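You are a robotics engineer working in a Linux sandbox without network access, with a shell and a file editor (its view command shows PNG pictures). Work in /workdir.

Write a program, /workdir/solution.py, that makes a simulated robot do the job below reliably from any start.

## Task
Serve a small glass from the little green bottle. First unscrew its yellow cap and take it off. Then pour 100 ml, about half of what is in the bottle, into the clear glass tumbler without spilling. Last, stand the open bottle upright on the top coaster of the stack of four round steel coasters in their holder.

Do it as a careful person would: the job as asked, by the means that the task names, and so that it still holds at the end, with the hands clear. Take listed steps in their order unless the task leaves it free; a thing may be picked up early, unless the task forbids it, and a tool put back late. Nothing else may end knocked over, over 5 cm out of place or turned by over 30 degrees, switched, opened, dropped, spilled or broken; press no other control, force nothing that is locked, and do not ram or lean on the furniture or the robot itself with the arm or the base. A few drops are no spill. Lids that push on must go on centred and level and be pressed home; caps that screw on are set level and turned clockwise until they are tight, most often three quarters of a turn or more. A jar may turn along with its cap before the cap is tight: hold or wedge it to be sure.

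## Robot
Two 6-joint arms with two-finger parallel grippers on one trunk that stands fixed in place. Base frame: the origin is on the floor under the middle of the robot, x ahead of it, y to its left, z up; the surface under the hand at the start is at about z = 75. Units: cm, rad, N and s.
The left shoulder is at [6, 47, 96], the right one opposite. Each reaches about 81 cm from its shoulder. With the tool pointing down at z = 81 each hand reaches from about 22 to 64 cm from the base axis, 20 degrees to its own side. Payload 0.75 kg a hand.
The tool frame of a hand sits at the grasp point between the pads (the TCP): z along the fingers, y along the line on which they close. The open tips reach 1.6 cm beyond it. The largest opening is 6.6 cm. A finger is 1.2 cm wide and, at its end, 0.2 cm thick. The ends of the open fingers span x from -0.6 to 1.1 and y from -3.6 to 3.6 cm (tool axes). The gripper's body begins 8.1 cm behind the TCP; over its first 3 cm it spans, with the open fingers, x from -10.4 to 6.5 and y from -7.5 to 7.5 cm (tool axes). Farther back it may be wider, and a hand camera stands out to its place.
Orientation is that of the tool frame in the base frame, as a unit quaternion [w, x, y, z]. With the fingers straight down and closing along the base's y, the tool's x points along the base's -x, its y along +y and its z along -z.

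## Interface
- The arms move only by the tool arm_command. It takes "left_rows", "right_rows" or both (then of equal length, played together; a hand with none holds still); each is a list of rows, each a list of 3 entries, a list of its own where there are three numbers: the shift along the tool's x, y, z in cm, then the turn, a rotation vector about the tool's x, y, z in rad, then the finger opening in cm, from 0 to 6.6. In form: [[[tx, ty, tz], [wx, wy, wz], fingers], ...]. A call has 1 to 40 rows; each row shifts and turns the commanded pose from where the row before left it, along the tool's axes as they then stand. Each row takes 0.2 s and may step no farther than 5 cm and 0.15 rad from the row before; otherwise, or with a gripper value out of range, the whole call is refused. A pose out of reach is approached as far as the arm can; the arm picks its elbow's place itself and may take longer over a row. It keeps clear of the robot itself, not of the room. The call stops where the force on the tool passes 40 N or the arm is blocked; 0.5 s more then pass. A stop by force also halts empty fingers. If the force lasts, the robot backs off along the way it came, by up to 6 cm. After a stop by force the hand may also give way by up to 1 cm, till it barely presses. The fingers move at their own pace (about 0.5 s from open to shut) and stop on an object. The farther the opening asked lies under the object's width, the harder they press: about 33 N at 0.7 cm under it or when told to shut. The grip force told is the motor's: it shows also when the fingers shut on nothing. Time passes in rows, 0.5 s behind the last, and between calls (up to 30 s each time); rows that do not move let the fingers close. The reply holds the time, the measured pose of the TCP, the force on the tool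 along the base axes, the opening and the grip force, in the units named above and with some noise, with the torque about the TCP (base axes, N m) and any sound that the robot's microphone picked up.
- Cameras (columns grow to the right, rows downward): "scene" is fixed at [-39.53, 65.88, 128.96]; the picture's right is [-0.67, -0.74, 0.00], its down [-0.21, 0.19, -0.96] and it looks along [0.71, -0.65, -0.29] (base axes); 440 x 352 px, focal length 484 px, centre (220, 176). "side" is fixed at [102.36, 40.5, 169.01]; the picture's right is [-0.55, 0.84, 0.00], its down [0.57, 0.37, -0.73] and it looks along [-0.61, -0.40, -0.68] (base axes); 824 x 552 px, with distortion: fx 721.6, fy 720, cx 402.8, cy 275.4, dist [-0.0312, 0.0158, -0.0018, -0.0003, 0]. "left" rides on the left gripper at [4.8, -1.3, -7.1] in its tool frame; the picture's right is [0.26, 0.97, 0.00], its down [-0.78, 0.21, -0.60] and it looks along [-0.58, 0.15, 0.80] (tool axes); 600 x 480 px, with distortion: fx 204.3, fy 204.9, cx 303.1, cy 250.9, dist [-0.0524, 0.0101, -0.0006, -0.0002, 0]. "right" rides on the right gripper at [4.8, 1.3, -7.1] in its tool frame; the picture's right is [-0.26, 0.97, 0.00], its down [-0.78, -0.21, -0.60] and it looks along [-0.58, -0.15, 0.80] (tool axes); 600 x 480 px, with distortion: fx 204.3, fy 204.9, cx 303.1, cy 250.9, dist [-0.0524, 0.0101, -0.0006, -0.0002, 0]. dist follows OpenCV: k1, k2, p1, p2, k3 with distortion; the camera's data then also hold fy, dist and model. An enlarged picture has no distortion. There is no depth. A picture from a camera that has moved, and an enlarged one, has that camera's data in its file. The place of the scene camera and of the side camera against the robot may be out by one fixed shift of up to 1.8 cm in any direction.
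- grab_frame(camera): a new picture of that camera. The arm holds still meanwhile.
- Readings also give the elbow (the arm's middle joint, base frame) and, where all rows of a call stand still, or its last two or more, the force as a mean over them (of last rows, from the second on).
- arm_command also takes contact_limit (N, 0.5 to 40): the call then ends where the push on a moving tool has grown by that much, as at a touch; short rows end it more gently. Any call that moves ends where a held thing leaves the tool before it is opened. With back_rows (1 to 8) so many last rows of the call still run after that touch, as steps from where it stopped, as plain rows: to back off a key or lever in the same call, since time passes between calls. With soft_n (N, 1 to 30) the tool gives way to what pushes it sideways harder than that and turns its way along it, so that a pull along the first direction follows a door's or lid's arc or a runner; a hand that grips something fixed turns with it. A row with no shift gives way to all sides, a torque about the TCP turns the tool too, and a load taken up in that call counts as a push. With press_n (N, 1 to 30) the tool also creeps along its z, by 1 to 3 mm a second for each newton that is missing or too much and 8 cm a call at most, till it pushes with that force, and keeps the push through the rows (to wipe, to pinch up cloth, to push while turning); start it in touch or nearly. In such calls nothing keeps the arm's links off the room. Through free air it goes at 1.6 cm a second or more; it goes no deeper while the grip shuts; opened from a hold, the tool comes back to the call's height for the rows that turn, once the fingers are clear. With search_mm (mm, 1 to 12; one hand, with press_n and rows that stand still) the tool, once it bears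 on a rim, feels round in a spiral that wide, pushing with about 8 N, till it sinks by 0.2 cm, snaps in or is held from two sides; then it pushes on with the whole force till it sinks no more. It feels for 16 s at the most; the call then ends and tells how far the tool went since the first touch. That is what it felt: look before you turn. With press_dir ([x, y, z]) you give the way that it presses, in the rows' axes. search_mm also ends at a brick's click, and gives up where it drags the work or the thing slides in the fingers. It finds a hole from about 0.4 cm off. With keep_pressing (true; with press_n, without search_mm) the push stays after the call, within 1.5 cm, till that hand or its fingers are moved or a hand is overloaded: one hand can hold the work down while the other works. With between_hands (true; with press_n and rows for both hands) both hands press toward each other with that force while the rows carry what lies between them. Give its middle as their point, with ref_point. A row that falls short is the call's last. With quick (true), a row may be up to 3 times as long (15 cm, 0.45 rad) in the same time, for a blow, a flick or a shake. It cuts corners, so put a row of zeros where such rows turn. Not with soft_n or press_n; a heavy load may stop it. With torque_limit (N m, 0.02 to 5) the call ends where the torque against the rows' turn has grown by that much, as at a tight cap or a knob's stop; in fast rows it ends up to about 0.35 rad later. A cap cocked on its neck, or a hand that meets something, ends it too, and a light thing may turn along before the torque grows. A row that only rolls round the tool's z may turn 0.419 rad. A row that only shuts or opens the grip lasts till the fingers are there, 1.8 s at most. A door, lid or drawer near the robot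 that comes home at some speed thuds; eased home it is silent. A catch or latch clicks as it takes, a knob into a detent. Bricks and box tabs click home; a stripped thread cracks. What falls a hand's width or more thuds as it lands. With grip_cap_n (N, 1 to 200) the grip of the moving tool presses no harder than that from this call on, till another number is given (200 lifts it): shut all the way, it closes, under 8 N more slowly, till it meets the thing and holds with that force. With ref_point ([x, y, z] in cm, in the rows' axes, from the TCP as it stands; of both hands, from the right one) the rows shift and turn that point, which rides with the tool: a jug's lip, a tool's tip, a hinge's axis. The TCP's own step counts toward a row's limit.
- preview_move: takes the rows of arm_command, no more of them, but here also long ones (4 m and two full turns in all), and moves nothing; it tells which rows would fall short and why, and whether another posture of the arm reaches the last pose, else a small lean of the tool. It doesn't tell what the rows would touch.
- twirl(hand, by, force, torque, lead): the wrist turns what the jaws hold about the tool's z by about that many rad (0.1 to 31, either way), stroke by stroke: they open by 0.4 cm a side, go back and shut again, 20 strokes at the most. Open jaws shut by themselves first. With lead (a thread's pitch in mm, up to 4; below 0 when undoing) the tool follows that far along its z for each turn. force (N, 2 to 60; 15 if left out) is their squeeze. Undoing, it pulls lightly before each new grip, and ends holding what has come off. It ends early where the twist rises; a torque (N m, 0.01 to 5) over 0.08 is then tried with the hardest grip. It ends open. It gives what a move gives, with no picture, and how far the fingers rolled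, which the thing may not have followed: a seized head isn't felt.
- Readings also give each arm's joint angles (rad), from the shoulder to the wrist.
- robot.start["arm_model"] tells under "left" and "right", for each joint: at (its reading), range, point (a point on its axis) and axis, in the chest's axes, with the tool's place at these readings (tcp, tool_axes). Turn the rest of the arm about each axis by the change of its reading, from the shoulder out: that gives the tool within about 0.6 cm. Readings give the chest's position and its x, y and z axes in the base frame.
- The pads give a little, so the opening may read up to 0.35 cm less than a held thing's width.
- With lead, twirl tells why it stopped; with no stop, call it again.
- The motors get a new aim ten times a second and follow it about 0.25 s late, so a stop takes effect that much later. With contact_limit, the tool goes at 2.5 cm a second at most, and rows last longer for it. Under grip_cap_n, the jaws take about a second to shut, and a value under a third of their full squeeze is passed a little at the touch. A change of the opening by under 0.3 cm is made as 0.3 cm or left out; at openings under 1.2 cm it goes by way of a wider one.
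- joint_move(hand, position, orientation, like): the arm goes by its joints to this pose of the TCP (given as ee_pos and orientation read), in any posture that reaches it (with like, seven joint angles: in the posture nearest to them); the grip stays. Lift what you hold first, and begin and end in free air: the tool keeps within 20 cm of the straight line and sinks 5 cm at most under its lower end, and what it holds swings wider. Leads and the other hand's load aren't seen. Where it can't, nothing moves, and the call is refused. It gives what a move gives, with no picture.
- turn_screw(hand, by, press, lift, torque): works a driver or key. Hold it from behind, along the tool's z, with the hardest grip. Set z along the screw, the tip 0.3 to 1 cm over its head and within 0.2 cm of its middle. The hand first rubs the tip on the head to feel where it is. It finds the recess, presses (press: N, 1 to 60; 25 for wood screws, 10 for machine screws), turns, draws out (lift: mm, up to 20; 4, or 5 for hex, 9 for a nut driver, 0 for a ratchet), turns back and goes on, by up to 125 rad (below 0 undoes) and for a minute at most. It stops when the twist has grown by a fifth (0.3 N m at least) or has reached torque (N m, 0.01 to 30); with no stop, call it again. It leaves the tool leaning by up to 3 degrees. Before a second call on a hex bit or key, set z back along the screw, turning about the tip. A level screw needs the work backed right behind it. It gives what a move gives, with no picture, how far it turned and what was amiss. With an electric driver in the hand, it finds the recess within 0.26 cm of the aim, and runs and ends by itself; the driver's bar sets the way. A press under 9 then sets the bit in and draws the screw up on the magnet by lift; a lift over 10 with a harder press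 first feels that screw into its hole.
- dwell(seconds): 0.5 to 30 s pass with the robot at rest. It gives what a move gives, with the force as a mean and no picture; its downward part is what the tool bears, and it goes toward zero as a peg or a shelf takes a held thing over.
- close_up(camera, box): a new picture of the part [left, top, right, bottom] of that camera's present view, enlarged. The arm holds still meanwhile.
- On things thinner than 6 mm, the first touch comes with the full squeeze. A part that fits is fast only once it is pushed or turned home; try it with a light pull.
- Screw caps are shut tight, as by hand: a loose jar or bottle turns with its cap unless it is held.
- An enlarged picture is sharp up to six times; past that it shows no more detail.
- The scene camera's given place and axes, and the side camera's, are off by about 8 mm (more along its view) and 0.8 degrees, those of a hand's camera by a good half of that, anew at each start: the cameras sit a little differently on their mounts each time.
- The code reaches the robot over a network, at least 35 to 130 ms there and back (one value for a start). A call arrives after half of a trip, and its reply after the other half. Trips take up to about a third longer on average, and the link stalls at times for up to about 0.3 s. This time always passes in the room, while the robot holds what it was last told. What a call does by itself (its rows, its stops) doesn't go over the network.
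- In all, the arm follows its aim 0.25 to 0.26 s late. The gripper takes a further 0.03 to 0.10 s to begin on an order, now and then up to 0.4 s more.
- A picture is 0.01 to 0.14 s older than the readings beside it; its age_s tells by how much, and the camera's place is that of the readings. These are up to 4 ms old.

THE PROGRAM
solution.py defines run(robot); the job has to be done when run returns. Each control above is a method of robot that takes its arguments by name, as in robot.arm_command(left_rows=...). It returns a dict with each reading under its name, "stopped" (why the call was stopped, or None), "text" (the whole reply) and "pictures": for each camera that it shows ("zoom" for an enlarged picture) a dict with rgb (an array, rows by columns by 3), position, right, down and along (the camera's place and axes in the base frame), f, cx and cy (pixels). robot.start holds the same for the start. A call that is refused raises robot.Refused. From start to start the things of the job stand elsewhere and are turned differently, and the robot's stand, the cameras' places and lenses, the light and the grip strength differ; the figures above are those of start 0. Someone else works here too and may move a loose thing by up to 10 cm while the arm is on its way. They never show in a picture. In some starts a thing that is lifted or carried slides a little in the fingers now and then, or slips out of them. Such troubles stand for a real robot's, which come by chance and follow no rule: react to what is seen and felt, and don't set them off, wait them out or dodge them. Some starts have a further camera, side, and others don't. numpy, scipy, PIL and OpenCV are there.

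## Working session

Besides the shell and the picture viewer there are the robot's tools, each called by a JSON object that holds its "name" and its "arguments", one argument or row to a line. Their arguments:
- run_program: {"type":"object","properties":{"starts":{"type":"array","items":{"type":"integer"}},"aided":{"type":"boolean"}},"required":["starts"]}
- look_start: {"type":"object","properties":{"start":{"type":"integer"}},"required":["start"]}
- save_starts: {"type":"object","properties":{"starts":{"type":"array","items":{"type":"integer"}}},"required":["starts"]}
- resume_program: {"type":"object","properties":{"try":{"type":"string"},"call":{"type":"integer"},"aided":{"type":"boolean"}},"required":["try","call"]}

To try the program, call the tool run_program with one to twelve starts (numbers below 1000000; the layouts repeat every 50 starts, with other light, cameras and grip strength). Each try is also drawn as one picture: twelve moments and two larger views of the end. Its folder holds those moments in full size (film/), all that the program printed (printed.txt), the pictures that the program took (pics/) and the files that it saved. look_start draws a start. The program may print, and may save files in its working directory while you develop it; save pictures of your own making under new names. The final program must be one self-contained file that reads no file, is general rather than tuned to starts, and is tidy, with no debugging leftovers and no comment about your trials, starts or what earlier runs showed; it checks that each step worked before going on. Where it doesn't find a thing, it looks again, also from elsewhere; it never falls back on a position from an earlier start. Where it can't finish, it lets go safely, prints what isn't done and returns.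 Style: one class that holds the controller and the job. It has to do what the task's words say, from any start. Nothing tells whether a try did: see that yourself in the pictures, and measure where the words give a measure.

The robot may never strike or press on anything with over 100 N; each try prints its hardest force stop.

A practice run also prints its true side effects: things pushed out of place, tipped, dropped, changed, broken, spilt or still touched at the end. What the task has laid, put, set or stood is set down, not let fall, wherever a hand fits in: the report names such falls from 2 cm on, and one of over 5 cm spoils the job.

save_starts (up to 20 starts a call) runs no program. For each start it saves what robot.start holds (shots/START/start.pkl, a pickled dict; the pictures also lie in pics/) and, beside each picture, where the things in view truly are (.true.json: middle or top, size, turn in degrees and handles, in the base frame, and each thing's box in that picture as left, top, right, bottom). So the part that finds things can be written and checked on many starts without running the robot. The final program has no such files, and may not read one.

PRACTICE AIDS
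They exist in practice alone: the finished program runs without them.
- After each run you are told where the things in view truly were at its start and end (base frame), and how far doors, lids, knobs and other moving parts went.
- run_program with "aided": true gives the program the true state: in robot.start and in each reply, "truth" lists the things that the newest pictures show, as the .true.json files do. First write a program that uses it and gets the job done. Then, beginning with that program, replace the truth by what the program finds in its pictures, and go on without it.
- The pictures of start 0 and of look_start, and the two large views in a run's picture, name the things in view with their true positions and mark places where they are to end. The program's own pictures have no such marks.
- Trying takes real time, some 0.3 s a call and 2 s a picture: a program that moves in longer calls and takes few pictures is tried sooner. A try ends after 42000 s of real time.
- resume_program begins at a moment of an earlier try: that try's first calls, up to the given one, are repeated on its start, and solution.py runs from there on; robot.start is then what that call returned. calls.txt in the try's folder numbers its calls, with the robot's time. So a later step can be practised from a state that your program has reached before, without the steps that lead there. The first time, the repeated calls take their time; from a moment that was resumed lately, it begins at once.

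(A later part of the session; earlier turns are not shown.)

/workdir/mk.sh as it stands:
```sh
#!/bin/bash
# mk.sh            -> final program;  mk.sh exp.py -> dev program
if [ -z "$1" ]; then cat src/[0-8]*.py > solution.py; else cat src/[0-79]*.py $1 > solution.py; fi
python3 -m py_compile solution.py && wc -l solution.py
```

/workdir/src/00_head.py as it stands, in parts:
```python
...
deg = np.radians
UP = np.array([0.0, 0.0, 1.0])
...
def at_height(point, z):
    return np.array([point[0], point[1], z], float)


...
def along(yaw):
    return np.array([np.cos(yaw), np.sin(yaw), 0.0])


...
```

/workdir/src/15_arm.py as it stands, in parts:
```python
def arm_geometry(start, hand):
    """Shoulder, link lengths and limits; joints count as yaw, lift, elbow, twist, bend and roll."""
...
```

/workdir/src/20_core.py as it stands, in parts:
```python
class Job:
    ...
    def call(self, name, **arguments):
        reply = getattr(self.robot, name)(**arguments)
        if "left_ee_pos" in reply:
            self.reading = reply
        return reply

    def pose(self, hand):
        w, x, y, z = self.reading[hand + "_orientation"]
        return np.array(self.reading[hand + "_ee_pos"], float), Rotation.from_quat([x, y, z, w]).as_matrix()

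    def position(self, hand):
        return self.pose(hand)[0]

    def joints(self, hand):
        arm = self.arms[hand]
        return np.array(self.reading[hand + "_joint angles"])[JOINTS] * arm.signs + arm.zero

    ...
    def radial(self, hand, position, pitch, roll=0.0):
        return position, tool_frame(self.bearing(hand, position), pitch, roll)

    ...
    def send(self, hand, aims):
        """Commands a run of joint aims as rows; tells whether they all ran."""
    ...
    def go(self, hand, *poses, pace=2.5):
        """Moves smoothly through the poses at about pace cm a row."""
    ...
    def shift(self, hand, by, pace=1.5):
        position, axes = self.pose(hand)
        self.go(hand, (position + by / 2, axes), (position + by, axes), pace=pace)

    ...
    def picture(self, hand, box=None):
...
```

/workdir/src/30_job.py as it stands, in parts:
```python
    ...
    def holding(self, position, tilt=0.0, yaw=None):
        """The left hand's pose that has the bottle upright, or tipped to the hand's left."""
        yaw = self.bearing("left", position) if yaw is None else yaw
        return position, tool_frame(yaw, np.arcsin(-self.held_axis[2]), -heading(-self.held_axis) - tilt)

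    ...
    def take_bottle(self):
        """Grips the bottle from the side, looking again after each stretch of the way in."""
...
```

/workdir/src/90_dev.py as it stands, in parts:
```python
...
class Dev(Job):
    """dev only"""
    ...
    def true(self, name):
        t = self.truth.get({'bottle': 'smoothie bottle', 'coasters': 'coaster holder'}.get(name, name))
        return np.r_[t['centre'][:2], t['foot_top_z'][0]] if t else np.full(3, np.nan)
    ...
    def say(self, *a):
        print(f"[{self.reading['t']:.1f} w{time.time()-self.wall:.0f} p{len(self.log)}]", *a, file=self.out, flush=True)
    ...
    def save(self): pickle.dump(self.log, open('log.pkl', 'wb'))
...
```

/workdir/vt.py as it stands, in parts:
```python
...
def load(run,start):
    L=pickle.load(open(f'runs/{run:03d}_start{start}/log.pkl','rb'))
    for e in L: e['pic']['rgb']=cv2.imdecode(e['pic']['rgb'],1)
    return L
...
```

```bash
cd /workdir && cat runs/013_start25/notes.txt | cut -c1-400; echo ------; cat runs/013_start0/notes.txt | cut -c1-420
```

```text
[0.0 w1 p1] left [ 0.36 -0.28  0.18] 0.71
[0.0 w2 p2] right [-0.05 -0.06  0.98] 0.79
[3.2 w13 p7]  see l bottle q0.71 e[-0.7   0.62 -0.05] a3.2 0.70 0.60
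[3.2 w15 p7]  see l coasters q0.82 e[-0.36  0.26 -1.28] a3.3 0.76 0.44
[3.2 w18 p7]  see l tumbler q0.54 e[-0.17 -0.39 -0.02] a3.4 0.49 0.48
[15.2 w36 p12]  see r bottle q0.64 e[ 0.64 -0.73  0.39] a1.8 0.63 0.61 0.52
[15.2 w38 p12]  see r coasters q0.63 e[ 2.15 -1.13 -0.21] a2.7 0.61 0.58
[15.2 w40 p12]  see r tumbler q0.62 e[ 0.15 -1.48  0.08] a1.7 0.60
[15.2 w40 p12] survey bottle [-0.03 -0.05] coasters [ 0.9  -0.43] tumbler [-0.01 -0.93]
[23.9 w49 p13]  see l bottle q0.66 e[-0.09  0.6  -0.34] a2.8
[23.9 w51 p14]  see l tumbler q0.50 e[ 0.33 -0.17  0.27] a3.2
[23.9 w52 p15]  see l coasters
[23.9 w52 p15]  side grip 3.0 turn 0
[29.0 w57 p16]  see l bottle q0.60 e[ 0.5   0.54 -1.  ] a3.2
[30.7 w60 p17]  see l bottle q0.64 e[ 0.54  0.44 -0.65] a3.3
[32.2 w63 p18]  see l bottle q0.64 e[ 0.63  0.37 -0.74] a3.0
[35.6 w68 p18]  fingers left 4.0 5.04 at [43.11 -6.43 81.78] moved [-0.03 -0.1   0.  ] B[42.3, -6.4, 82.4] tilt 0 lid [42.3, -6.4, 89.4]
[35.6 w68 p18] TAKE_BOTTLE  L [43.11 -6.43 81.78] [-6.5, 11.9, 8.2] R [ 27.78 -20.11 108.02] B[42.3, -6.4, 82.4] tilt 0
[35.6 w68 p18] STAND_AT  L [43.11 -6.43 81.78] [-6.5, 11.9, 8.2] R [ 27.78 -20.11 108.02] B[42.3, -6.4, 82.4] tilt 0
[35.6 w68 p18] Traceback (most recent call last):
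  File "solution.py", line 866, in run
    c.survey(); c.take_bottle(); c.stand_at(c.work_spot()); c.grip_cap(); c.picture('right'); c.fingers('right',5.6); c.shift('right',10*UP)
                                                            ~~~~~~~~~~^^
  File "solution.py", line 851, in f
    r = getattr(Job, n)(self, *a, **k); self.say(n.upper(), r if isinstance(r, bool) else '', 'L', self.position('left'), self.reading['left_force'], 'R', self.position('right'), self.bottle()); return r
  File "solution.py", line 715, in grip_cap
    self.go("right", (position, axes), pace=4)
    ~~~~~~~^^^^^^^^^^^^^^^^^^^^^^^^^^^^^^^^^^^
  File "solution.py", line 453, in go
    raise RuntimeError(f"the {hand} hand cannot reach {np.round(poses[-1][0])}")
RuntimeError: the right hand cannot reach [43. -6. 97.]

------
[0.0 w1 p1] left [-0.07 -0.23 -0.02] 0.81
[0.0 w2 p2] right [-0.73 -0.19  0.99] 0.74
[3.0 w12 p7]  see l bottle q0.66 e[ 2.11  0.17 -0.07] a5.2 0.64 0.62 0.62
[3.0 w14 p7]  see l coasters q0.84 e[-0.42  1.17 -0.91] a2.0 0.81 0.49
[3.0 w17 p7]  see l tumbler q0.60 e[ 0.59  1.18 -0.11] a2.9 0.54 0.54
[14.7 w34 p12]  see r bottle q0.72 e[ 0.86 -1.47  0.18] a4.1 0.70 0.68 0.62
[14.7 w36 p12]  see r coasters q0.55 e[ 0.11 -1.13 -0.75] a2.1 0.54
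[14.7 w38 p12]  see r tumbler q0.56 e[ 0.05 -1.33 -0.34] a3.6 0.55
[14.7 w38 p12] survey bottle [ 1.48 -0.65] coasters [-0.15  0.02] tumbler [ 0.32 -0.07]
[23.1 w47 p13]  see l bottle q0.63 e[ 0.89  1.04 -0.45] a3.1
[23.1 w48 p14]  see l tumbler q0.53 e[ 1.19  1.2  -0.14] a2.7
[23.1 w49 p15]  see l coasters
[23.1 w50 p15]  side grip 1.0 turn 35
[31.6 w61 p16]  see l bottle q0.68 e[ 0.9   2.04 -0.85] a1.8 0.38
[33.3 w64 p17]  see l bottle q0.62 e[ 0.86  1.89 -0.82] a1.9 0.40 0.40
[35.5 w67 p18]  see l bottle q0.61 e[ 1.03  1.66 -0.69] a3.2 0.45
[40.9 w75 p18]  fingers left 4.0 5.0 at [50.54  4.86 82.07] moved [-0.06 -0.05  0.02] B[49.3, 3.5, 82.4] tilt 0 lid [49.3, 3.5, 89.4]
[40.9 w75 p18] TAKE_BOTTLE  L [50.54  4.86 82.07] [3.2, -3.9, -3.5] R [ 27.99 -20.35 108.25] B[49.3, 3.5, 82.4] tilt 0
[47.5 w88 p18] CARRY  L [34.77 -1.95 85.42] [-7.0, 9.5, 5.1] R [ 27.98 -20.36 108.28] B[33.0, -2.7, 85.4] tilt 0
[53.8 w102 p18]  lower left [34.77 -1.95 85.42] [35.05 -2.05 82.42] [4.9, -4.4, 5.8]
[53.8 w102 p18] STAND_AT  L [35.05 -2.05 82.42] [4.9, -4.4, 5.8] R [ 27.99 -20.36 108.33] B[33.3, -2.9, 82.4] tilt 0
[60.8 w118 p19]  see r bottle q0.49 e[-0.02 -0.21  0.06] a2.3
[63.6 w125 p20]  see r bottle q0.67 e[ 0.13 -0.15  0.23] a2.8
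[67.5 w134 p20]  fingers right 2.8 3.88 at [33.15 -3.3  90.38] moved [ 0.05 -0.08 -0.1 ] B[33.2, -2.9, 82.4] tilt 0 lid [33.2, -2.9, 89.4]
[67.5 w134 p20] GRIP_CAP  L [34.98 -2.07 82.41] [5.5, -1.8, 7.3] R [33.15 -3.3  90.38] B[33.2, -2.9, 82.4] tilt 0
[68.9 w138 p21]  fingers right 5.6 5.58 at [33.1  -3.26 90.38] moved [-0.05  0.04  0.  ] B[33.2, -2.9, 82.4] tilt 0 lid [33.2, -2.9, 89.4]
[81.7 w166 p22]  see r tumbler q0.47 e[ 1.31 -0.52  0.74] a2.5
[81.7 w166 p22] WATCH  L [34.96 -2.06 82.4 ] [5.2, -1.9, 9.5] R [ 42.14 -28.28  96.16] B[33.2, -2.9, 82.4] tilt 0
[88.7 w181 p22] CARRY  L [ 39.89 -15.04  95.2 ] [-1.9, 4.3, 1.5] R [ 42.14 -28.33  95.96] B[38.4, -15.6, 95.3] tilt 2
[91.4 w187 p23]  refit tumbler q0.44 [ 0.   -0.04  0.01] 0.2
[91.4 w188 p24]  cmp tumbler q0.57 dplace [ 0.46  0.79 -0.12] daxis 4.8 tilt 27.3 mid [-6.53 -5.35 16.63] true (array([-6.4, -5.7, 16.8]), 28)
[93.7 w192 p25]  refit tumbler q0.46 [ 0.01 -0.    0.  ] 0.0
[93.7 w193 p26]  cmp tumbler q0.55 dplace [ 0.17 -0.06  0.02] daxis 1.4 tilt 42.0 mid [-6.3  -4.79 14.61] true (array([-6.1, -5.2, 14.7]), 44)
[95.6 w198 p27]  cmp tumbler q0.51 dplace [ 0.03 -0.12  0.03] daxis 1.5 tilt 58.3 mid [-6.18 -4.53 12.64] true (array([-6. , -5.1, 12.8]), 60)
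[95.6 w198 p27] q [-1.06  1.11  1.14  0.01 -0.51 -1.13] [-9.0, 16.8, 3.1]
[97.6 w202 p28]  cmp tumbler q0.56 dplace [ 0.11 -0.07 -0.  ] daxis 2.0 tilt 82.7 mid [-6.19 -4.67 13.07] true (array([-5.9, -5.4, 13.3]), 83)
[97.6 w202 p28] q [-1.06  1.12  1.13 -0.01 -0.55 -1.52] [-7.7, 16.6, 4.3]
[101.5 w209 p28] STOP arm_command stopped in row 3 (left hand): the force on the tool passed its limit at 40 N (the readings are from after the stop); the commanded pose is now the measured one t: 101.5 left_ee_pos: [40.27, -14.48, 86.14] left_orientation: [0.39, 0.124, 0.77, -0.49] left_force: [2.5, -4.0, -0.7] left_moment: [0.53, 0.11, -0.05] left_gripper_width: 5.0 left_grip_force: 33.5 l [2.5, -4.0, -0.7] [-1.1, 
[102.8 w211 p28] STOP arm_command stopped in row 4 (left hand): the force on the tool passed its limit at 40 N (the readings are from after the stop); the commanded pose is now the measured one t: 102.8 left_ee_pos: [39.92, -14.27, 85.17] left_orientation: [0.416, 0.191, 0.769, -0.447] left_force: [-3.5, 3.1, 1.0] left_moment: [0.51, 0.0, 0.06] left_gripper_width: 5.0 left_grip_force: 33.1 l [-3.5, 3.1, 1.0] [-0.2, 0
[104.4 w214 p28] STOP arm_command stopped in row 5 (left hand): the force on the tool passed its limit at 40 N (the readings are from after the stop); the commanded pose is now the measured one t: 104.4 left_ee_pos: [40.26, -14.15, 85.26] left_orientation: [0.431, 0.212, 0.763, -0.432] left_force: [0.3, -0.9, 1.4] left_moment: [0.37, 0.19, 0.03] left_gripper_width: 5.0 left_grip_force: 32.9  [0.3, -0.9, 1.4] [-0.3, 1
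[105.8 w217 p28] STOP arm_command stopped in row 5 (left hand): the force on the tool passed its limit at 40 N (the readings are from after the stop); the commanded pose is now the measured one t: 105.8 left_ee_pos: [40.02, -14.19, 85.1] left_orientation: [0.442, 0.241, 0.757, -0.415] left_force: [0.8, -3.5, 0.1] left_moment: [0.4, 0.21, 0.02] left_gripper_width: 5.0 left_grip_force: 32.6 le [0.8, -3.5, 0.1] [-0.5, 1
[105.8 w217 p28] Traceback (most recent call last):
  File "solution.py", line 867, in run
    c.pour(); c.stand_on_coasters(); c.picture('right')
    ~~~~~~^^
  File "solution.py", line 851, in f
    r = getattr(Job, n)(self, *a, **k); self.say(n.upper(), r if isinstance(r, bool) else '', 'L', self.position('left'), self.reading['left_force'], 'R', self.position('right'), self.bottle()); return r
  File "solution.py", line 768, in pour
    self.go("left", self.pouring(deg(25)), self.pouring(0))
    ~~~~~~~^^^^^^^^^^^^^^^^^^^^^^^^^^^^^^^^^^^^^^^^^^^^^^^^
  File "solution.py", line 466, in go
    raise RuntimeError(f"the {hand} arm is blocked")
RuntimeError: the left arm is blocked
```

View /workdir/runs/013_start0/film.png

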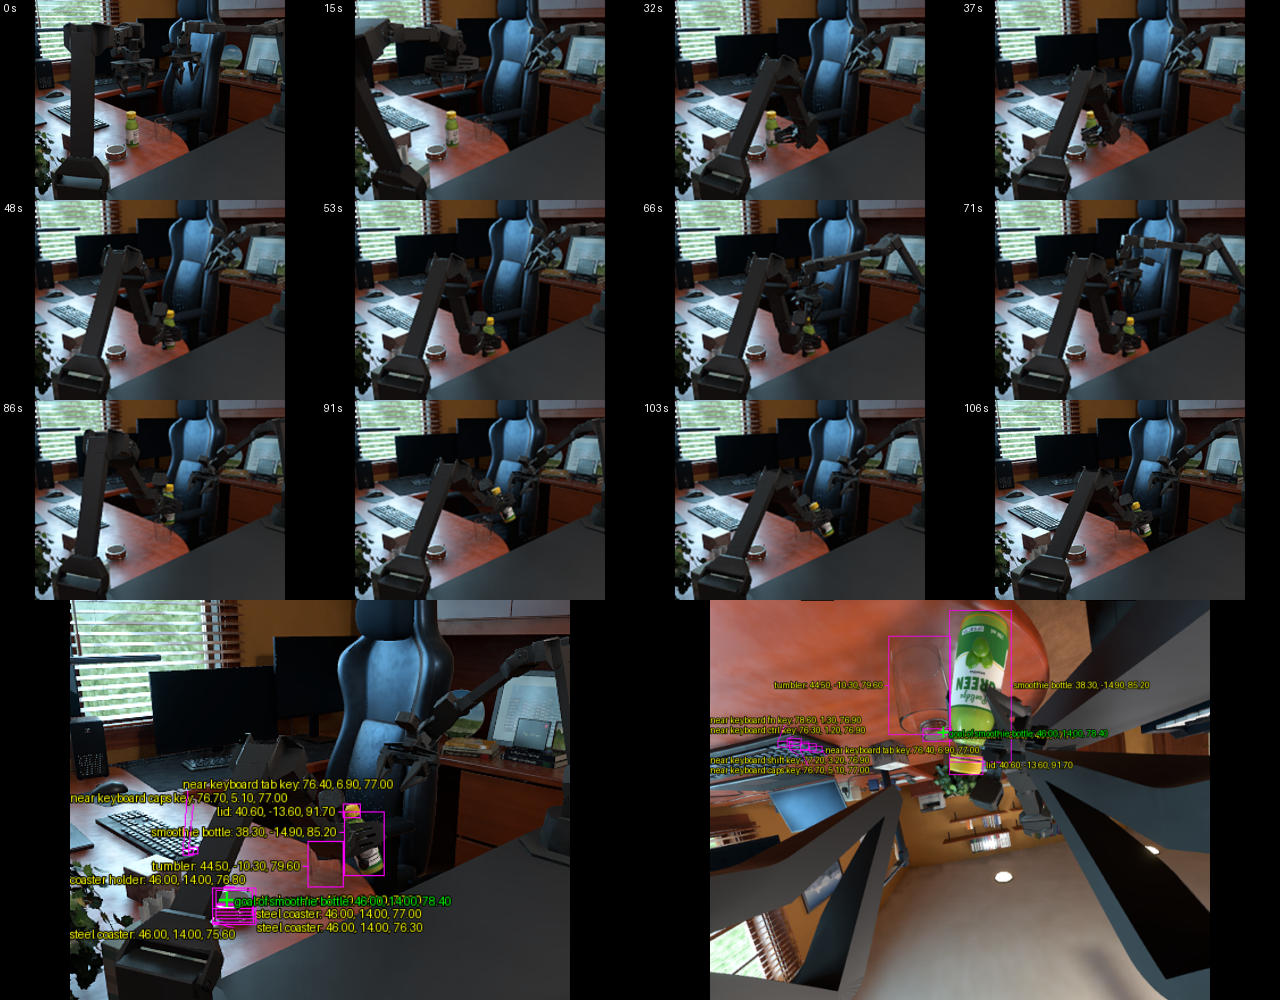

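```bash
cd /workdir && tail -22 runs/013_start0/calls.txt | cut -c1-300; cat runs/013_start0/printed.txt | cut -c1-600; grep -n "STOP" runs/013_start0/notes.txt | head -2 | cut -c1-900; ls runs/013_start0
```

```text
52 71.3 s arm_command
53 79.9 s arm_command
54 81.7 s arm_command
55 81.7 s close_up
56 84.4 s arm_command
57 85.6 s arm_command
58 88.7 s arm_command
59 91.4 s arm_command
60 91.5 s close_up
61 91.7 s close_up
62 93.7 s arm_command
63 93.8 s close_up
64 93.9 s close_up
65 95.6 s arm_command
66 95.7 s close_up
67 97.6 s arm_command
68 97.6 s close_up
69 100.4 s arm_command
70 101.5 s arm_command
71 102.8 s arm_command
72 104.4 s arm_command
73 105.8 s arm_command
FAILED
38:[101.5 w209 p28] STOP arm_command stopped in row 3 (left hand): the force on the tool passed its limit at 40 N (the readings are from after the stop); the commanded pose is now the measured one t: 101.5 left_ee_pos: [40.27, -14.48, 86.14] left_orientation: [0.39, 0.124, 0.77, -0.49] left_force: [2.5, -4.0, -0.7] left_moment: [0.53, 0.11, -0.05] left_gripper_width: 5.0 left_grip_force: 33.5 l [2.5, -4.0, -0.7] [-1.1, 1.3, -1.1]
39:[102.8 w211 p28] STOP arm_command stopped in row 4 (left hand): the force on the tool passed its limit at 40 N (the readings are from after the stop); the commanded pose is now the measured one t: 102.8 left_ee_pos: [39.92, -14.27, 85.17] left_orientation: [0.416, 0.191, 0.769, -0.447] left_force: [-3.5, 3.1, 1.0] left_moment: [0.51, 0.0, 0.06] left_gripper_width: 5.0 left_grip_force: 33.1 l [-3.5, 3.1, 1.0] [-0.2, 0.2, 0.5]
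calls.txt
film
film.png
log.pkl
notes.txt
pics
printed.txt
solution.py
```

```bash
cd /workdir && cat > exp4.py <<'EOF'
def run(robot):
    c=Dev(robot)
    def st(tag):
        r=c.reading; c.say(tag, c.position('left'), c.joints('left'), r['left_force'], r['left_moment'])
    def raw(tag, rows, **k):
        r=c.call('arm_command', left_rows=[[list(map(float,a)),list(map(float,b)),4.0] for a,b in rows], **k); st(tag)
    try:
        st('start')
        R=c.pose('left')[1]; up=R.T@UP; Z=np.zeros(3)
        c.call('grab_frame',camera='scene')
        for i in range(4): raw('up', [(0.6*up,Z)])
        for i in range(4): raw('roll', [(Z,UP*0.06)])
        R=c.pose('left')[1]; up=R.T@UP
        for i in range(3): raw('up', [(0.6*up,Z)])
        for i in range(4): raw('roll', [(Z,UP*0.1)])
        raw('rollback', [(Z,-UP*0.1)]*6)
        raw('roll fast', [(Z,UP*0.1)]*6)
    except Exception: c.say(traceback.format_exc()); print('FAILED')
    finally: c.save()
EOF
./mk.sh exp4.py && python -c "import solution"
```

```text
875 solution.py
```

{"name": "resume_program", "arguments": {
  "try": "013_start0",
  "call": 69,
  "aided": true
}}

```text
start 0: the program ran to its end; ended at 116 s after 18 calls; force stops 1, the hardest at 40 N; side effects: smoothie bottle is still touched; picture: runs/014_start0/film.png
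truly, at the start (base frame, cm): smoothie bottle middle [49.3, 3.4, 82.4], turned 49.0 degrees; tumbler middle [44.4, -10.3, 79.6], turned 45.0 degrees; steel coaster middle [46.0, 14.0, 77.7], turned -90.0 degrees; lid middle [49.3, 3.4, 89.4], turned 49.0 degrees; paper tissue middle [27.3, 37.5, 87.3], its own corners [[26.3, 39.9, 81.0], [28.1, 34.9, 81.0], [28.4, 34.6, 93.5], [26.4, 40.6, 93.5]], 5% lying open; steel coaster middle [46.0, 14.0, 77.0], turned -90.0 degrees; steel coaster middle [46.0, 14.0, 76.3], turned -90.0 degrees; steel coaster middle [46.0, 14.0, 75.6], turned -90.0 degrees; coaster holder middle [46.0, 14.0, 76.8], turned -90.0 degrees; tissue box middle [27.2, 37.5, 81.4], turned -70.0 degrees; marble paperweight middle [63.5, 21.9, 78.6], turned -80.0 degrees
truly, at the end (base frame, cm): smoothie bottle middle [38.0, -14.7, 85.4], turned -2.0 degrees; tumbler middle [44.6, -10.3, 79.6], turned 43.0 degrees; steel coaster middle [46.0, 14.0, 77.7], turned -90.0 degrees; lid middle [38.7, -14.4, 92.4], turned -2.0 degrees; steel coaster middle [46.0, 14.0, 77.0], turned -90.0 degrees; steel coaster middle [46.0, 14.0, 76.3], turned -90.0 degrees; steel coaster middle [46.0, 14.0, 75.6], turned -90.0 degrees; coaster holder middle [46.0, 14.0, 76.8], turned -90.0 degrees; near keyboard ctrl key middle [76.3, 1.2, 76.9], slid to -0.0 (shut 0.0, open 0.4); near keyboard shift key middle [77.2, 3.2, 76.9], slid to -0.0 (shut 0.0, open 0.4); near keyboard caps key middle [76.7, 5.1, 77.0], slid to -0.0 (shut 0.0, open 0.4); near keyboard fn key middle [78.6, 1.3, 76.9], slid to -0.0 (shut 0.0, open 0.4); near keyboard tab key middle [76.4, 6.9, 77.0], slid to -0.0 (shut 0.0, open 0.4)
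truly, parts that move: near keyboard escape key slides from 0 (shut) to 4 (open) mm: -0 at the start, -0 to -0 on the way, -0 at the end; near keyboard accent key slides from 0 (shut) to 4 (open) mm: -0 at the start, -0 to -0 on the way, -0 at the end; near keyboard tab key slides from 0 (shut) to 4 (open) mm: -0 at the start, -0 to -0 on the way, -0 at the end; near keyboard caps key slides from 0 (shut) to 4 (open) mm: -0 at the start, -0 to -0 on the way, -0 at the end; near keyboard ctrl key slides from 0 (shut) to 4 (open) mm: -0 at the start, -0 to -0 on the way, -0 at the end; near keyboard shift key slides from 0 (shut) to 4 (open) mm: -0 at the start, -0 to -0 on the way, -0 at the end; near keyboard one key slides from 0 (shut) to 4 (open) mm: -0 at the start, -0 to -0 on the way, -0 at the end; near keyboard fn key slides from 0 (shut) to 4 (open) mm: -0 at the start, -0 to -0 on the way, -0 at the end
```

```bash
cd /workdir && cat runs/014_start0/notes.txt | cut -c1-260; grep -c . runs/014_start0/calls.txt
```

```text
[100.4 w0 p0] start [ 40.14 -14.75  86.45] [-1.06  1.12  1.12  0.01 -0.47 -0.81] [12.3, -24.0, -21.7] [-0.18, -0.14, 0.0]
[101.5 w2 p0] STOP arm_command stopped in row 1 (left hand): the force on the tool passed its limit at 40 N (the readings are from after the stop); the commanded pose is now the measured one t: 101.5 left_ee_pos: [40.07, -14.51, 86.02] left_orientation: [0.375
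[101.5 w2 p0] up [ 40.07 -14.51  86.02] [-1.06  1.12  1.13  0.01 -0.46 -0.8 ] [-2.0, 3.4, -1.1] [-0.28, -0.16, -0.01]
[102.3 w4 p0] up [ 40.03 -14.46  85.85] [-1.06  1.12  1.13  0.01 -0.46 -0.79] [5.7, -7.9, -6.1] [-0.26, -0.33, -0.04]
[103.0 w5 p0] up [ 39.99 -14.46  85.81] [-1.06  1.12  1.14  0.01 -0.46 -0.79] [4.8, -10.0, -7.4] [-0.2, -0.29, 0.05]
[103.8 w6 p0] up [ 39.95 -14.43  85.79] [-1.06  1.12  1.14  0.02 -0.44 -0.79] [6.6, -13.2, -11.6] [-0.29, -0.31, -0.05]
[104.6 w8 p0] roll [ 39.83 -14.41  85.6 ] [-1.06  1.12  1.14  0.02 -0.43 -0.75] [7.7, -17.1, -11.3] [0.24, 0.17, 0.06]
[105.3 w9 p0] roll [ 39.82 -14.35  85.44] [-1.06  1.12  1.14  0.02 -0.43 -0.69] [7.6, -14.6, -12.0] [-0.05, -0.06, -0.03]
[106.1 w11 p0] roll [ 39.79 -14.23  85.31] [-1.06  1.12  1.14  0.02 -0.43 -0.62] [7.7, -15.8, -11.9] [0.42, 0.27, 0.05]
[106.9 w12 p0] roll [ 39.78 -14.23  85.32] [-1.06  1.11  1.14  0.02 -0.43 -0.56] [6.8, -14.1, -10.4] [0.24, 0.1, 0.02]
[107.6 w13 p0] up [ 39.78 -14.2   85.27] [-1.06  1.11  1.15  0.02 -0.43 -0.56] [8.8, -17.7, -16.9] [-0.42, -0.22, 0.02]
[108.4 w14 p0] up [ 39.75 -14.11  85.08] [-1.06  1.11  1.15  0.02 -0.42 -0.56] [11.7, -22.2, -20.3] [-0.33, -0.32, -0.06]
[109.2 w16 p0] up [ 39.68 -14.02  85.07] [-1.06  1.11  1.15  0.02 -0.41 -0.55] [12.4, -21.7, -22.6] [-0.33, -0.32, -0.1]
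[109.9 w17 p0] roll [ 39.69 -13.97  84.95] [-1.06  1.11  1.15  0.01 -0.4  -0.46] [12.3, -23.0, -23.7] [-0.43, -0.21, 0.04]
[110.8 w19 p0] roll [ 39.69 -13.97  84.99] [-1.06  1.1   1.15  0.01 -0.4  -0.36] [8.2, -17.0, -21.3] [-0.23, -0.13, 0.07]
[111.6 w20 p0] roll [ 39.64 -13.99  85.  ] [-1.07  1.1   1.15  0.01 -0.4  -0.26] [9.3, -16.7, -22.1] [-0.26, -0.19, 0.02]
[112.3 w22 p0] roll [ 39.59 -14.02  85.02] [-1.07  1.1   1.15  0.01 -0.4  -0.16] [6.0, -12.6, -19.5] [-0.16, -0.02, 0.1]
[114.1 w25 p0] rollback [ 39.65 -14.05  85.19] [-1.07  1.1   1.15  0.01 -0.4  -0.74] [6.8, -13.8, -18.1] [0.38, 0.04, -0.1]
[115.9 w28 p0] roll fast [ 39.69 -14.05  85.32] [-1.06  1.1   1.15  0.01 -0.4  -0.15] [10.3, -16.2, -19.5] [0.13, 0.0, 0.01]
87
```

```bash
cd /workdir && ls runs; cat exp3.py; for s in 25 12; do cat runs/012_start$s/notes.txt | cut -c1-200 | tail -22; done; python -c "
import pickle,numpy as np,solution as S
st=pickle.load(open('shots/0/start.pkl','rb'))
a=S.arm_geometry(st,'left'); print(a)
"
```

```text
003_start4
004_start4
005_start4
006_start1
007_start1
008_start1
009_start1
010_start0
010_start12
010_start16
010_start2
010_start23
010_start25
010_start4
010_start9
011_start0
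011_start25
012_start1
012_start12
012_start20
012_start23
012_start25
012_start3
013_start0
013_start25
014_start0
def run(robot):
    c=Dev(robot); S=c.arms['left'].shoulder; d=along(deg(-46))
    P=lambda r,z=96: c.radial('left',at_height(S+r*d,z),deg(12))
    stops=[0]; call=c.call
    def counted(name,**k):
        r=call(name,**k); stops[0]+=bool(r.get('stopped')); return r
    c.call=counted
    def show(): 
        s=f"{distance(c.position('left'),S):.1f}/e{c.joints('left')[2]:.2f}:{np.dot(c.reading['left_force'],d):.0f}{'!'*stops[0]}"; stops[0]=0; return s
    c.go('right',c.radial('right',np.array([30,-35,108.]),deg(80)),pace=4)
    c.go('left',P(55,100),P(66),pace=4); o=[]
    try:
        for r in (70,72,74,75,76,77,78,77,76,74,70): c.go('left',P(r),pace=1.5); o.append(show())
        for r,pace in ((74,2),(66,2),(76,2),(66,2),(77,2),(66,2),(77,0.6)): c.go('left',P(r),pace=pace); o.append(f'p{pace} '+show())
        for z in (88,96): c.go('left',P(77,z),pace=1.5); o.append(f'z{z} '+show())
    except RuntimeError as e: o.append(str(e))
    c.say(*o)
[49.6 w62 p0] 70.2/e1.15:-22 72.0/e1.04:-23 74.0/e0.89:-26 75.0/e0.81:-26 76.0/e0.73:-30 77.0/e0.63:-32 78.0/e0.51:-35 77.1/e0.61:35 75.8/e0.74:31 74.0/e0.89:28 69.9/e1.17:23 p2 73.9/e0.90:-25 p2 66.1
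[50.0 w65 p0] 70.3/e1.15:-22 71.8/e1.05:-25 74.1/e0.89:-27 75.0/e0.81:-28 76.1/e0.73:-31 76.9/e0.64:-34 78.1/e0.50:-37 77.1/e0.62:38 75.9/e0.73:35 73.9/e0.90:29 69.9/e1.17:25 p2 74.0/e0.89:-27 p2 66.1
namespace(shoulder=array([ 6., 47., 96.]), lengths=array([30.59, 30.  , 19.97]), signs=array([-1.,  1.,  1., -1.,  1., -1.]), zero=array([ 0. ,  0.2, -0.2,  0. ,  0. ,  0. ]), low=array([-3.05, -1.62,  0.55, -3.05, -1.83, -3.05]), high=array([3.05, 1.42, 2.91, 3.05, 2.2 , 3.05]), twist=np.float64(0.0))
```

```bash
cd /workdir && for s in 25 12 1 20 23 3; do cat runs/012_start$s/notes.txt | sed 's/.*p0\] //' | cut -c1-700| tail -3; echo; done; grep -n "STOP" runs/011_start*/notes.txt | cut -c1-300; cut -c1-220 runs/011_start25/notes.txt | tail -15; cut -c1-220 runs/009_start1/printed.txt | head -60
```

```text
70.2/e1.15:-22 72.0/e1.04:-23 74.0/e0.89:-26 75.0/e0.81:-26 76.0/e0.73:-30 77.0/e0.63:-32 78.0/e0.51:-35 77.1/e0.61:35 75.8/e0.74:31 74.0/e0.89:28 69.9/e1.17:23 p2 73.9/e0.90:-25 p2 66.1/e1.38:20 p2 76.0/e0.73:-30 p2 66.0/e1.38:20 p2 77.0/e0.62:-31 p2 65.8/e1.39:20 p0.6 77.0/e0.63:-33 z88 77.1/e0.62:-18 z96 76.9/e0.63:31

70.3/e1.15:-22 71.8/e1.05:-25 74.1/e0.89:-27 75.0/e0.81:-28 76.1/e0.73:-31 76.9/e0.64:-34 78.1/e0.50:-37 77.1/e0.62:38 75.9/e0.73:35 73.9/e0.90:29 69.9/e1.17:25 p2 74.0/e0.89:-27 p2 66.1/e1.38:21 p2 75.8/e0.74:-31 p2 66.3/e1.37:21 p2 76.9/e0.64:-33 p2 66.2/e1.38:21 p0.6 77.0/e0.63:-32 z88 77.1/e0.63:-26 z96 76.8/e0.64:25

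70.1/e1.16:-22 72.0/e1.04:-25 74.1/e0.89:-26 75.0/e0.82:-28 75.9/e0.73:-29 77.0/e0.63:-33 78.0/e0.51:-37 77.0/e0.63:38 76.1/e0.72:34 73.9/e0.91:30 70.0/e1.16:25 p2 73.8/e0.91:-27 p2 66.3/e1.37:21 p2 75.9/e0.73:-30 p2 66.2/e1.38:20 p2 77.0/e0.62:-33 p2 65.7/e1.40:20 p0.6 76.9/e0.63:-32 z88 77.2/e0.62:2 z96 76.9/e0.64:33

69.9/e1.17:-23 72.1/e1.03:-25 74.1/e0.89:-28 75.0/e0.81:-30 75.9/e0.74:-31 77.0/e0.63:-34 78.0/e0.51:-37 77.0/e0.63:37 76.0/e0.73:34 74.0/e0.90:30 69.9/e1.17:24 p2 73.9/e0.90:-29 p2 66.2/e1.37:22 p2 75.9/e0.74:-32 p2 66.0/e1.38:21 p2 77.0/e0.63:-33 p2 66.0/e1.38:22 p0.6 77.0/e0.63:-34 z88 77.5/e0.60:-13 z96 76.8/e0.64:34

70.0/e1.16:-20 71.9/e1.04:-23 74.0/e0.89:-25 75.0/e0.82:-27 76.1/e0.72:-29 77.0/e0.63:-30 78.1/e0.51:-34 77.0/e0.63:36 75.9/e0.73:32 74.1/e0.89:29 69.9/e1.17:24 p2 73.9/e0.90:-25 p2 66.1/e1.38:21 p2 76.0/e0.73:-28 p2 65.9/e1.39:19 p2 77.1/e0.62:-30 p2 65.8/e1.40:20 p0.6 77.1/e0.62:-31 z88 76.9/e0.64:-14 z96 77.1/e0.62:-3

70.0/e1.16:-21 72.0/e1.04:-23 74.0/e0.89:-26 74.9/e0.82:-28 76.0/e0.73:-31 77.0/e0.63:-33 78.1/e0.51:-36 77.1/e0.62:37 76.0/e0.73:34 73.9/e0.90:29 69.9/e1.17:24 p2 74.0/e0.90:-26 p2 66.2/e1.38:20 p2 75.8/e0.74:-30 p2 66.2/e1.37:21 p2 76.9/e0.64:-33 p2 66.2/e1.38:21 p0.6 76.9/e0.64:-33 z88 77.2/e0.62:-30 z96 77.0/e0.63:30

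runs/011_start25/notes.txt:27:[73.2 w146 p20] STOP arm_command stopped in row 16 (left hand): the force on the tool passed its limit at 40 N (the readings are from after the stop); the commanded pose is now the measured one t: 73.2 left_ee_pos: [52.52, -16.14, 95.68] left_orientation: [0.567, 0.365,
  File "solution.py", line 866, in run
    c.pour(); c.stand_on_coasters(); c.picture('right')
    ~~~~~~^^
  File "solution.py", line 853, in f
    r = getattr(Job, n)(self, *a, **k); self.say(n.upper(), r if isinstance(r, bool) else '', 'L', self.position('left'), self.reading['left_force'], 'R', self.position('right'), self.bottle()); return r
  File "solution.py", line 767, in pour
    self.compare("tumbler", glass)
    ~~~~~~~~~~~~^^^^^^^^^^^^^^^^^^
  File "solution.py", line 835, in compare
    self.tag = 'cmp'; before = self.places[name], self.held_axis; super().compare(name, thing)
                                                                  ~~~~~~~~~~~~~~~^^^^^^^^^^^^^
  File "solution.py", line 597, in compare
    raise RuntimeError("the right hand does not see the bottle")
RuntimeError: the right hand does not see the bottle

 left t 68.5 p [27.12  9.25 84.66] dp [-0.04 -0.05 -1.04] dR [ 0.7  0.4 -0.2] q [ 1.058  0.485  2.496 -0.009 -1.133  0.002] dq [ 0.03  1.96 -0.53 -0.24 -0.75  0.07] fk [-0.04 -0.02  0.03] F [4.9, -9.6, -19.8] w 5.03 33.0
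 right t 76.1 p [33.4  -0.3  81.16] dp [0.3  0.6  1.66] dR [ 1.6 -0.8  0.2] q [ 1.04   0.806  1.154  0.002  1.152 -0.012] dq [ 0.04 -1.4  -0.68  0.12  0.34 -0.2 ] fk [-0.04 -0.01 -0.02] F [2.9, 6.3, 5.2] w 3.86 33.0
[33.42, -0.29, 80.53] [2.8, 5.2, 5.6] [33.2, -1.2, 80.0] [79.1, 80.9] 4
[33.42, -0.28, 80.04] [3.2, 5.3, 5.1] [33.2, -1.2, 79.5] [78.6, 80.4] 4
[33.44, -0.29, 79.39] [3.2, 4.3, 4.6] [33.2, -1.2, 78.8] [77.9, 79.8] 4
[33.41, -0.3, 78.61] [-0.1, -0.5, 4.6] [33.2, -1.2, 78.1] [77.2, 79.0] 4
[33.43, -0.28, 78.1] [0.0, -0.2, 5.0] [33.2, -1.2, 77.6] [76.6, 78.5] 4
[33.4, -0.28, 77.46] [-0.5, -0.7, 4.7] [33.2, -1.2, 76.9] [76.0, 77.8] 4
[33.4, -0.29, 76.83] [-1.7, -2.5, 5.3] [33.2, -1.2, 76.3] [75.4, 77.2] 4
{'name': 'lid', 'centre': [33.2, -1.1, 75.7], 'size': [4.1, 4.1, 1.5], 'yaw': -176.0, 'tilt': 0, 'foot_top_z': [75.0, 76.5]}
[ 0.178  1.041  0.75   1.13   1.082 -1.568] 5.417702368481709e-05
 right t 93.4 p [ 67.66 -19.26  90.81] dp [-0.15  0.38  0.71] dR [1.3 0.2 0.5] q [ 0.182  1.04   0.742  1.15   1.096 -1.562] dq [ 0.2  -0.04 -0.45  1.16  0.81  0.35] fk [-0.05  0.09 -0.05] F [-31.4, -6.2, 2.5] w 5.96 0.0
[ 55.36  -10.341  86.05 ] 24.089030432664728 [0.292 0.285 0.913]
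 left t 100.7 p [ 54.79 -10.5   88.26] dp [-0.57 -0.16  0.21] dR [-0.4  0.3 -0.3] q [ 0.867  1.04   0.965 -0.012 -0.175  0.021] dq [ 0.39 -0.89  1.4  -0.72 -0.7   1.28] fk [-0.02 -0.02  0.07] F [-21.5, 25.0, 2.4] w 4.98 
 left t 105.2 p [ 55.43 -10.65  87.25] dp [-0.1  -0.57  2.57] dR [-1.2 -1.8 -0.4] q [ 0.864  1.087  0.92   0.03  -0.194  0.401] dq [ 0.45 -1.9   0.06  1.74 -0.25 -2.25] fk [-0.04  0.   -0.02] F [-18.5, 19.5, 11.9] w 4.98
{'name': 'smoothie bottle', 'centre': [55.3, -10.2, 87.0], 'size': [5.6, 5.6, 14.8], 'yaw': 54.0, 'tilt': 24, 'foot_top_z': [78.8, 95.1]}
35 33.7 [ 0.59 -0.06  1.81] {'name': 'smoothie bottle', 'centre': [55.3, -10.6, 87.4], 'size': [5.6, 5.6, 14.8], 'yaw': 56.0, 'tilt': 33, 'foot_top_z': [79.5, 95.4]} {'name': 'tumbler', 'centre': [60.0, -6.8, 79.7], 'siz
45 43.3 [-0.03  0.07 -0.98] {'name': 'smoothie bottle', 'centre': [54.3, -11.1, 84.6], 'size': [5.6, 5.6, 14.8], 'yaw': 63.0, 'tilt': 44, 'foot_top_z': [76.8, 92.3]} {'name': 'tumbler', 'centre': [60.1, -6.4, 79.6], 'siz
50 48.1 [ 0.12  0.25 -1.1 ] {'name': 'smoothie bottle', 'centre': [54.3, -11.2, 84.4], 'size': [5.6, 5.6, 14.8], 'yaw': 66.0, 'tilt': 48, 'foot_top_z': [76.9, 91.9]} {'name': 'tumbler', 'centre': [60.1, -6.4, 79.6], 'siz
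55 52.9 [ 0.14  0.28 -1.21] {'name': 'smoothie bottle', 'centre': [54.2, -11.4, 84.2], 'size': [5.6, 5.6, 14.8], 'yaw': 70.0, 'tilt': 53, 'foot_top_z': [77.0, 91.5]} {'name': 'tumbler', 'centre': [60.1, -6.4, 79.6], 'siz
60 57.7 [ 0.07  0.24 -1.23] {'name': 'smoothie bottle', 'centre': [54.0, -11.6, 84.2], 'size': [5.6, 5.6, 14.8], 'yaw': 74.0, 'tilt': 58, 'foot_top_z': [77.3, 91.1]} {'name': 'tumbler', 'centre': [60.1, -6.4, 79.6], 'siz
64 61.5 [ 0.13  0.28 -1.18] {'name': 'smoothie bottle', 'centre': [54.1, -11.8, 84.3], 'size': [5.6, 5.6, 14.8], 'yaw': 79.0, 'tilt': 62, 'foot_top_z': [77.8, 90.9]} {'name': 'tumbler', 'centre': [60.1, -6.4, 79.6], 'siz
68 65.3 [-0.01  0.26 -1.41] {'name': 'smoothie bottle', 'centre': [53.9, -11.9, 84.3], 'size': [5.6, 5.6, 14.8], 'yaw': 84.0, 'tilt': 65, 'foot_top_z': [78.0, 90.6]} {'name': 'tumbler', 'centre': [60.1, -6.4, 79.6], 'siz
72 69.1 [-0.17  0.2  -1.53] {'name': 'smoothie bottle', 'centre': [53.8, -12.1, 84.4], 'size': [5.6, 5.6, 14.8], 'yaw': 90.0, 'tilt': 69, 'foot_top_z': [78.5, 90.4]} {'name': 'tumbler', 'centre': [60.1, -6.4, 79.6], 'siz
75 72.0 [-0.17  0.18 -1.52] {'name': 'smoothie bottle', 'centre': [53.9, -12.2, 84.6], 'size': [5.6, 5.6, 14.8], 'yaw': 96.0, 'tilt': 72, 'foot_top_z': [78.9, 90.3]} {'name': 'tumbler', 'centre': [60.1, -6.4, 79.6], 'siz
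78 74.8 [-0.08  0.19 -1.37] {'name': 'smoothie bottle', 'centre': [54.0, -12.3, 84.9], 'size': [5.6, 5.6, 14.8], 'yaw': 102.0, 'tilt': 75, 'foot_top_z': [79.5, 90.3]} {'name': 'tumbler', 'centre': [60.1, -6.4, 79.6], 'si
```

```bash
cd /workdir && cat > exp5.py <<'EOF'
def run(robot):
    c=Dev(robot); arm=c.arms['left']; S=arm.shoulder; d=along(deg(-46)); data=[]
    P=lambda r,z=96: c.holding(at_height(S+r*d,z))
    def step(dq,tag):
        ok=c.send('left',[arm.aim+dq]); q=c.joints('left')
        data.append(dict(tag=tag,ok=ok,aim=arm.aim.copy(),q=q,F=np.array(c.reading['left_force']),M=np.array(c.reading['left_moment']),p=c.position('left')))
        return np.linalg.norm(data[-1]['F'])
    def drive(j,sign,tag):
        q0=c.joints('left')[j]; dq=np.zeros(6); dq[j]=sign*deg(0.6)
        for i in range(16):
            F=step(dq,tag)
            if sign*(c.joints('left')[j]-q0)>deg(1.3) or F>35.5: break
        x=data[-1]; c.say(tag,i,np.degrees(x['aim']-x['q'])[[1,2,4]],'moved',round(np.degrees(x['q'][j]-q0),1),x['q'][[1,2,4]],round(x['F']@d,1),x['F'][2])
    try:
        for h in c.arms: c.picture(h)
        c.places={n:c.true(n) for n in c.shapes}
        c.go('right',c.radial('right',np.array([30,-35,108.]),deg(80)),pace=4)
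        c.take_bottle(); c.shift('left',14*UP)
        for r in (50,58,65,70,74,77):
            c.go('left',P(r),pace=2)
            drive(2,+1,f'{r} flex'); drive(1,+1,f'{r} down'); drive(1,-1,f'{r} up(flexed)'); drive(2,-1,f'{r} extend'); drive(1,-1,f'{r} up(ext)'); drive(2,+1,f'{r} flex(up)'); drive(1,+1,f'{r} down(flexed)');
        p,R=P(55,98); w=Rotation.from_matrix(R).as_quat()
        c.call('joint_move',hand='left',position=p.tolist(),orientation=[w[3],*w[:3]]); c.say(c.reading['text'][:400])
    except Exception: c.say(traceback.format_exc()); print('FAILED')
    finally: c.save(); pickle.dump(data,open('data.pkl','wb'))
EOF
./mk.sh exp5.py && python -c "import solution"
```

```text
881 solution.py
```

{"name": "run_program", "arguments": {
  "starts": [25,3],
  "aided": true
}}

```text
start 25: the program ran to its end; ended at 211 s after 244 calls; force stops 4, the hardest at 40 N; side effects: glass tipped; glass was pushed out of place; smoothie bottle is still touched; picture: runs/015_start25/film.png
truly, at the start (base frame, cm): smoothie bottle middle [42.2, -6.5, 82.4], turned -54.0 degrees; tumbler middle [57.4, -10.9, 79.6], turned 151.0 degrees; steel coaster middle [46.0, 14.0, 77.7], turned -90.0 degrees; lid middle [42.2, -6.5, 89.4], turned -54.0 degrees; steel coaster middle [46.0, 14.0, 77.0], turned -90.0 degrees; steel coaster middle [46.0, 14.0, 76.3], turned -90.0 degrees; steel coaster middle [46.0, 14.0, 75.6], turned -90.0 degrees; coaster holder middle [46.0, 14.0, 76.8], turned -90.0 degrees; paper tissue middle [27.3, 37.5, 87.3], its own corners [[26.3, 39.9, 81.0], [28.1, 34.9, 81.0], [28.4, 34.6, 93.5], [26.4, 40.6, 93.5]], 5% lying open; tissue box middle [27.2, 37.5, 81.4], turned -70.0 degrees
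truly, at the end (base frame, cm): smoothie bottle middle [48.5, 1.1, 85.8], turned -46.0 degrees; tumbler middle [52.6, -4.6, 79.0], turned -166.0 degrees; steel coaster middle [46.0, 14.0, 77.7], turned -90.0 degrees; lid middle [48.1, 1.6, 92.8], turned -46.0 degrees; steel coaster middle [46.0, 14.0, 77.0], turned -90.0 degrees; steel coaster middle [46.0, 14.0, 76.3], turned -90.0 degrees; steel coaster middle [46.0, 14.0, 75.6], turned -90.0 degrees; coaster holder middle [46.0, 14.0, 76.8], turned -90.0 degrees; marble paperweight middle [68.8, 16.0, 78.6], turned -80.0 degrees; near keyboard accent key middle [81.2, 2.9, 77.1], slid to -0.0 (shut 0.0, open 0.4); near keyboard escape key middle [81.2, 5.4, 77.2], slid to -0.0 (shut 0.0, open 0.4); near keyboard tab key middle [81.7, 1.0, 77.0], slid to -0.0 (shut 0.0, open 0.4); near keyboard caps key middle [82.0, -0.8, 77.0], slid to -0.0 (shut 0.0, open 0.4); near keyboard ctrl key middle [81.6, -4.7, 76.9], slid to -0.0 (shut 0.0, open 0.4); near keyboard shift key middle [82.5, -2.7, 76.9], slid to -0.0 (shut 0.0, open 0.4); near keyboard one key middle [83.1, 3.0, 77.1], slid to -0.0 (shut 0.0, open 0.4)
truly, parts that move: near keyboard accent key slides from 0 (shut) to 4 (open) mm: -0 at the start, -0 to -0 on the way, -0 at the end; near keyboard ctrl key slides from 0 (shut) to 4 (open) mm: -0 at the start, -0 to -0 on the way, -0 at the end; near keyboard escape key slides from 0 (shut) to 4 (open) mm: -0 at the start, -0 to -0 on the way, -0 at the end; near keyboard tab key slides from 0 (shut) to 4 (open) mm: -0 at the start, -0 to -0 on the way, -0 at the end; near keyboard caps key slides from 0 (shut) to 4 (open) mm: -0 at the start, -0 to -0 on the way, -0 at the end; near keyboard shift key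 slides from 0 (shut) to 4 (open) mm: -0 at the start, -0 to -0 on the way, -0 at the end; near keyboard one key slides from 0 (shut) to 4 (open) mm: -0 at the start, -0 to -0 on the way, -0 at the end; near keyboard fn key slides from 0 (shut) to 4 (open) mm: -0 at the start, -0 to -0 on the way, -0 at the end

start 3: the program ran to its end; ended at 202 s after 230 calls; force stops 4, the hardest at 40 N; side effects: smoothie bottle is still touched; glass is still touched; picture: runs/015_start3/film.png
truly, at the start (base frame, cm): smoothie bottle middle [35.4, -1.4, 82.4], turned 115.0 degrees; tumbler middle [55.5, -4.8, 79.6], turned 176.0 degrees; steel coaster middle [46.0, 14.0, 77.7], turned -90.0 degrees; lid middle [35.4, -1.4, 89.4], turned 115.0 degrees; paper tissue middle [27.3, 37.5, 87.3], its own corners [[26.3, 39.9, 81.0], [28.1, 34.9, 81.0], [28.5, 34.6, 93.5], [26.4, 40.6, 93.5]], 5% lying open; steel coaster middle [46.0, 14.0, 77.0], turned -90.0 degrees; steel coaster middle [46.0, 14.0, 76.3], turned -90.0 degrees; steel coaster middle [46.0, 14.0, 75.6], turned -90.0 degrees; coaster holder middle [46.0, 14.0, 76.8], turned -90.0 degrees; tissue box middle [27.2, 37.5, 81.4], turned -70.0 degrees; marble paperweight middle [63.5, 12.2, 78.6], turned -80.0 degrees; potted ivy middle [37.0, 58.2, 84.1], turned -90.0 degrees
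truly, at the end (base frame, cm): smoothie bottle middle [51.4, -3.3, 85.1], turned 122.0 degrees; tumbler middle [52.0, -3.5, 79.6], turned 175.0 degrees; steel coaster middle [46.0, 14.0, 77.7], turned -90.0 degrees; lid middle [50.5, -2.5, 92.0], turned 122.0 degrees; steel coaster middle [46.0, 14.0, 77.0], turned -90.0 degrees; marble paperweight middle [63.5, 12.2, 78.6], turned -80.0 degrees; steel coaster middle [46.0, 14.0, 76.3], turned -90.0 degrees; steel coaster middle [46.0, 14.0, 75.6], turned -90.0 degrees; coaster holder middle [46.0, 14.0, 76.8], turned -90.0 degrees; near keyboard accent key middle [75.9, -0.9, 77.1], slid to -0.0 (shut 0.0, open 0.4); near keyboard tab key middle [76.4, -2.8, 77.0], slid to -0.0 (shut 0.0, open 0.4); near keyboard escape key middle [75.9, 1.6, 77.2], slid to -0.0 (shut 0.0, open 0.4); near keyboard caps key middle [76.7, -4.7, 77.0], slid to -0.0 (shut 0.0, open 0.4); near keyboard ctrl key middle [76.3, -8.5, 76.9], slid to -0.0 (shut 0.0, open 0.4); near keyboard shift key middle [77.2, -6.6, 76.9], slid to -0.0 (shut 0.0, open 0.4); near keyboard one key middle [77.8, -0.8, 77.1], slid to -0.0 (shut 0.0, open 0.4)
truly, parts that move: near keyboard escape key slides from 0 (shut) to 4 (open) mm: -0 at the start, -0 to -0 on the way, -0 at the end; near keyboard accent key slides from 0 (shut) to 4 (open) mm: -0 at the start, -0 to -0 on the way, -0 at the end; near keyboard tab key slides from 0 (shut) to 4 (open) mm: -0 at the start, -0 to -0 on the way, -0 at the end; near keyboard caps key slides from 0 (shut) to 4 (open) mm: -0 at the start, -0 to -0 on the way, -0 at the end; near keyboard ctrl key slides from 0 (shut) to 4 (open) mm: -0 at the start, -0 to -0 on the way, -0 at the end; near keyboard function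 one key slides from 0 (shut) to 4 (open) mm: -0 at the start, -0 to -0 on the way, -0 at the end; near keyboard one key slides from 0 (shut) to 4 (open) mm: -0 at the start, -0 to -0 on the way, -0 at the end; near keyboard shift key slides from 0 (shut) to 4 (open) mm: -0 at the start, -0 to -0 on the way, -0 at the end
```

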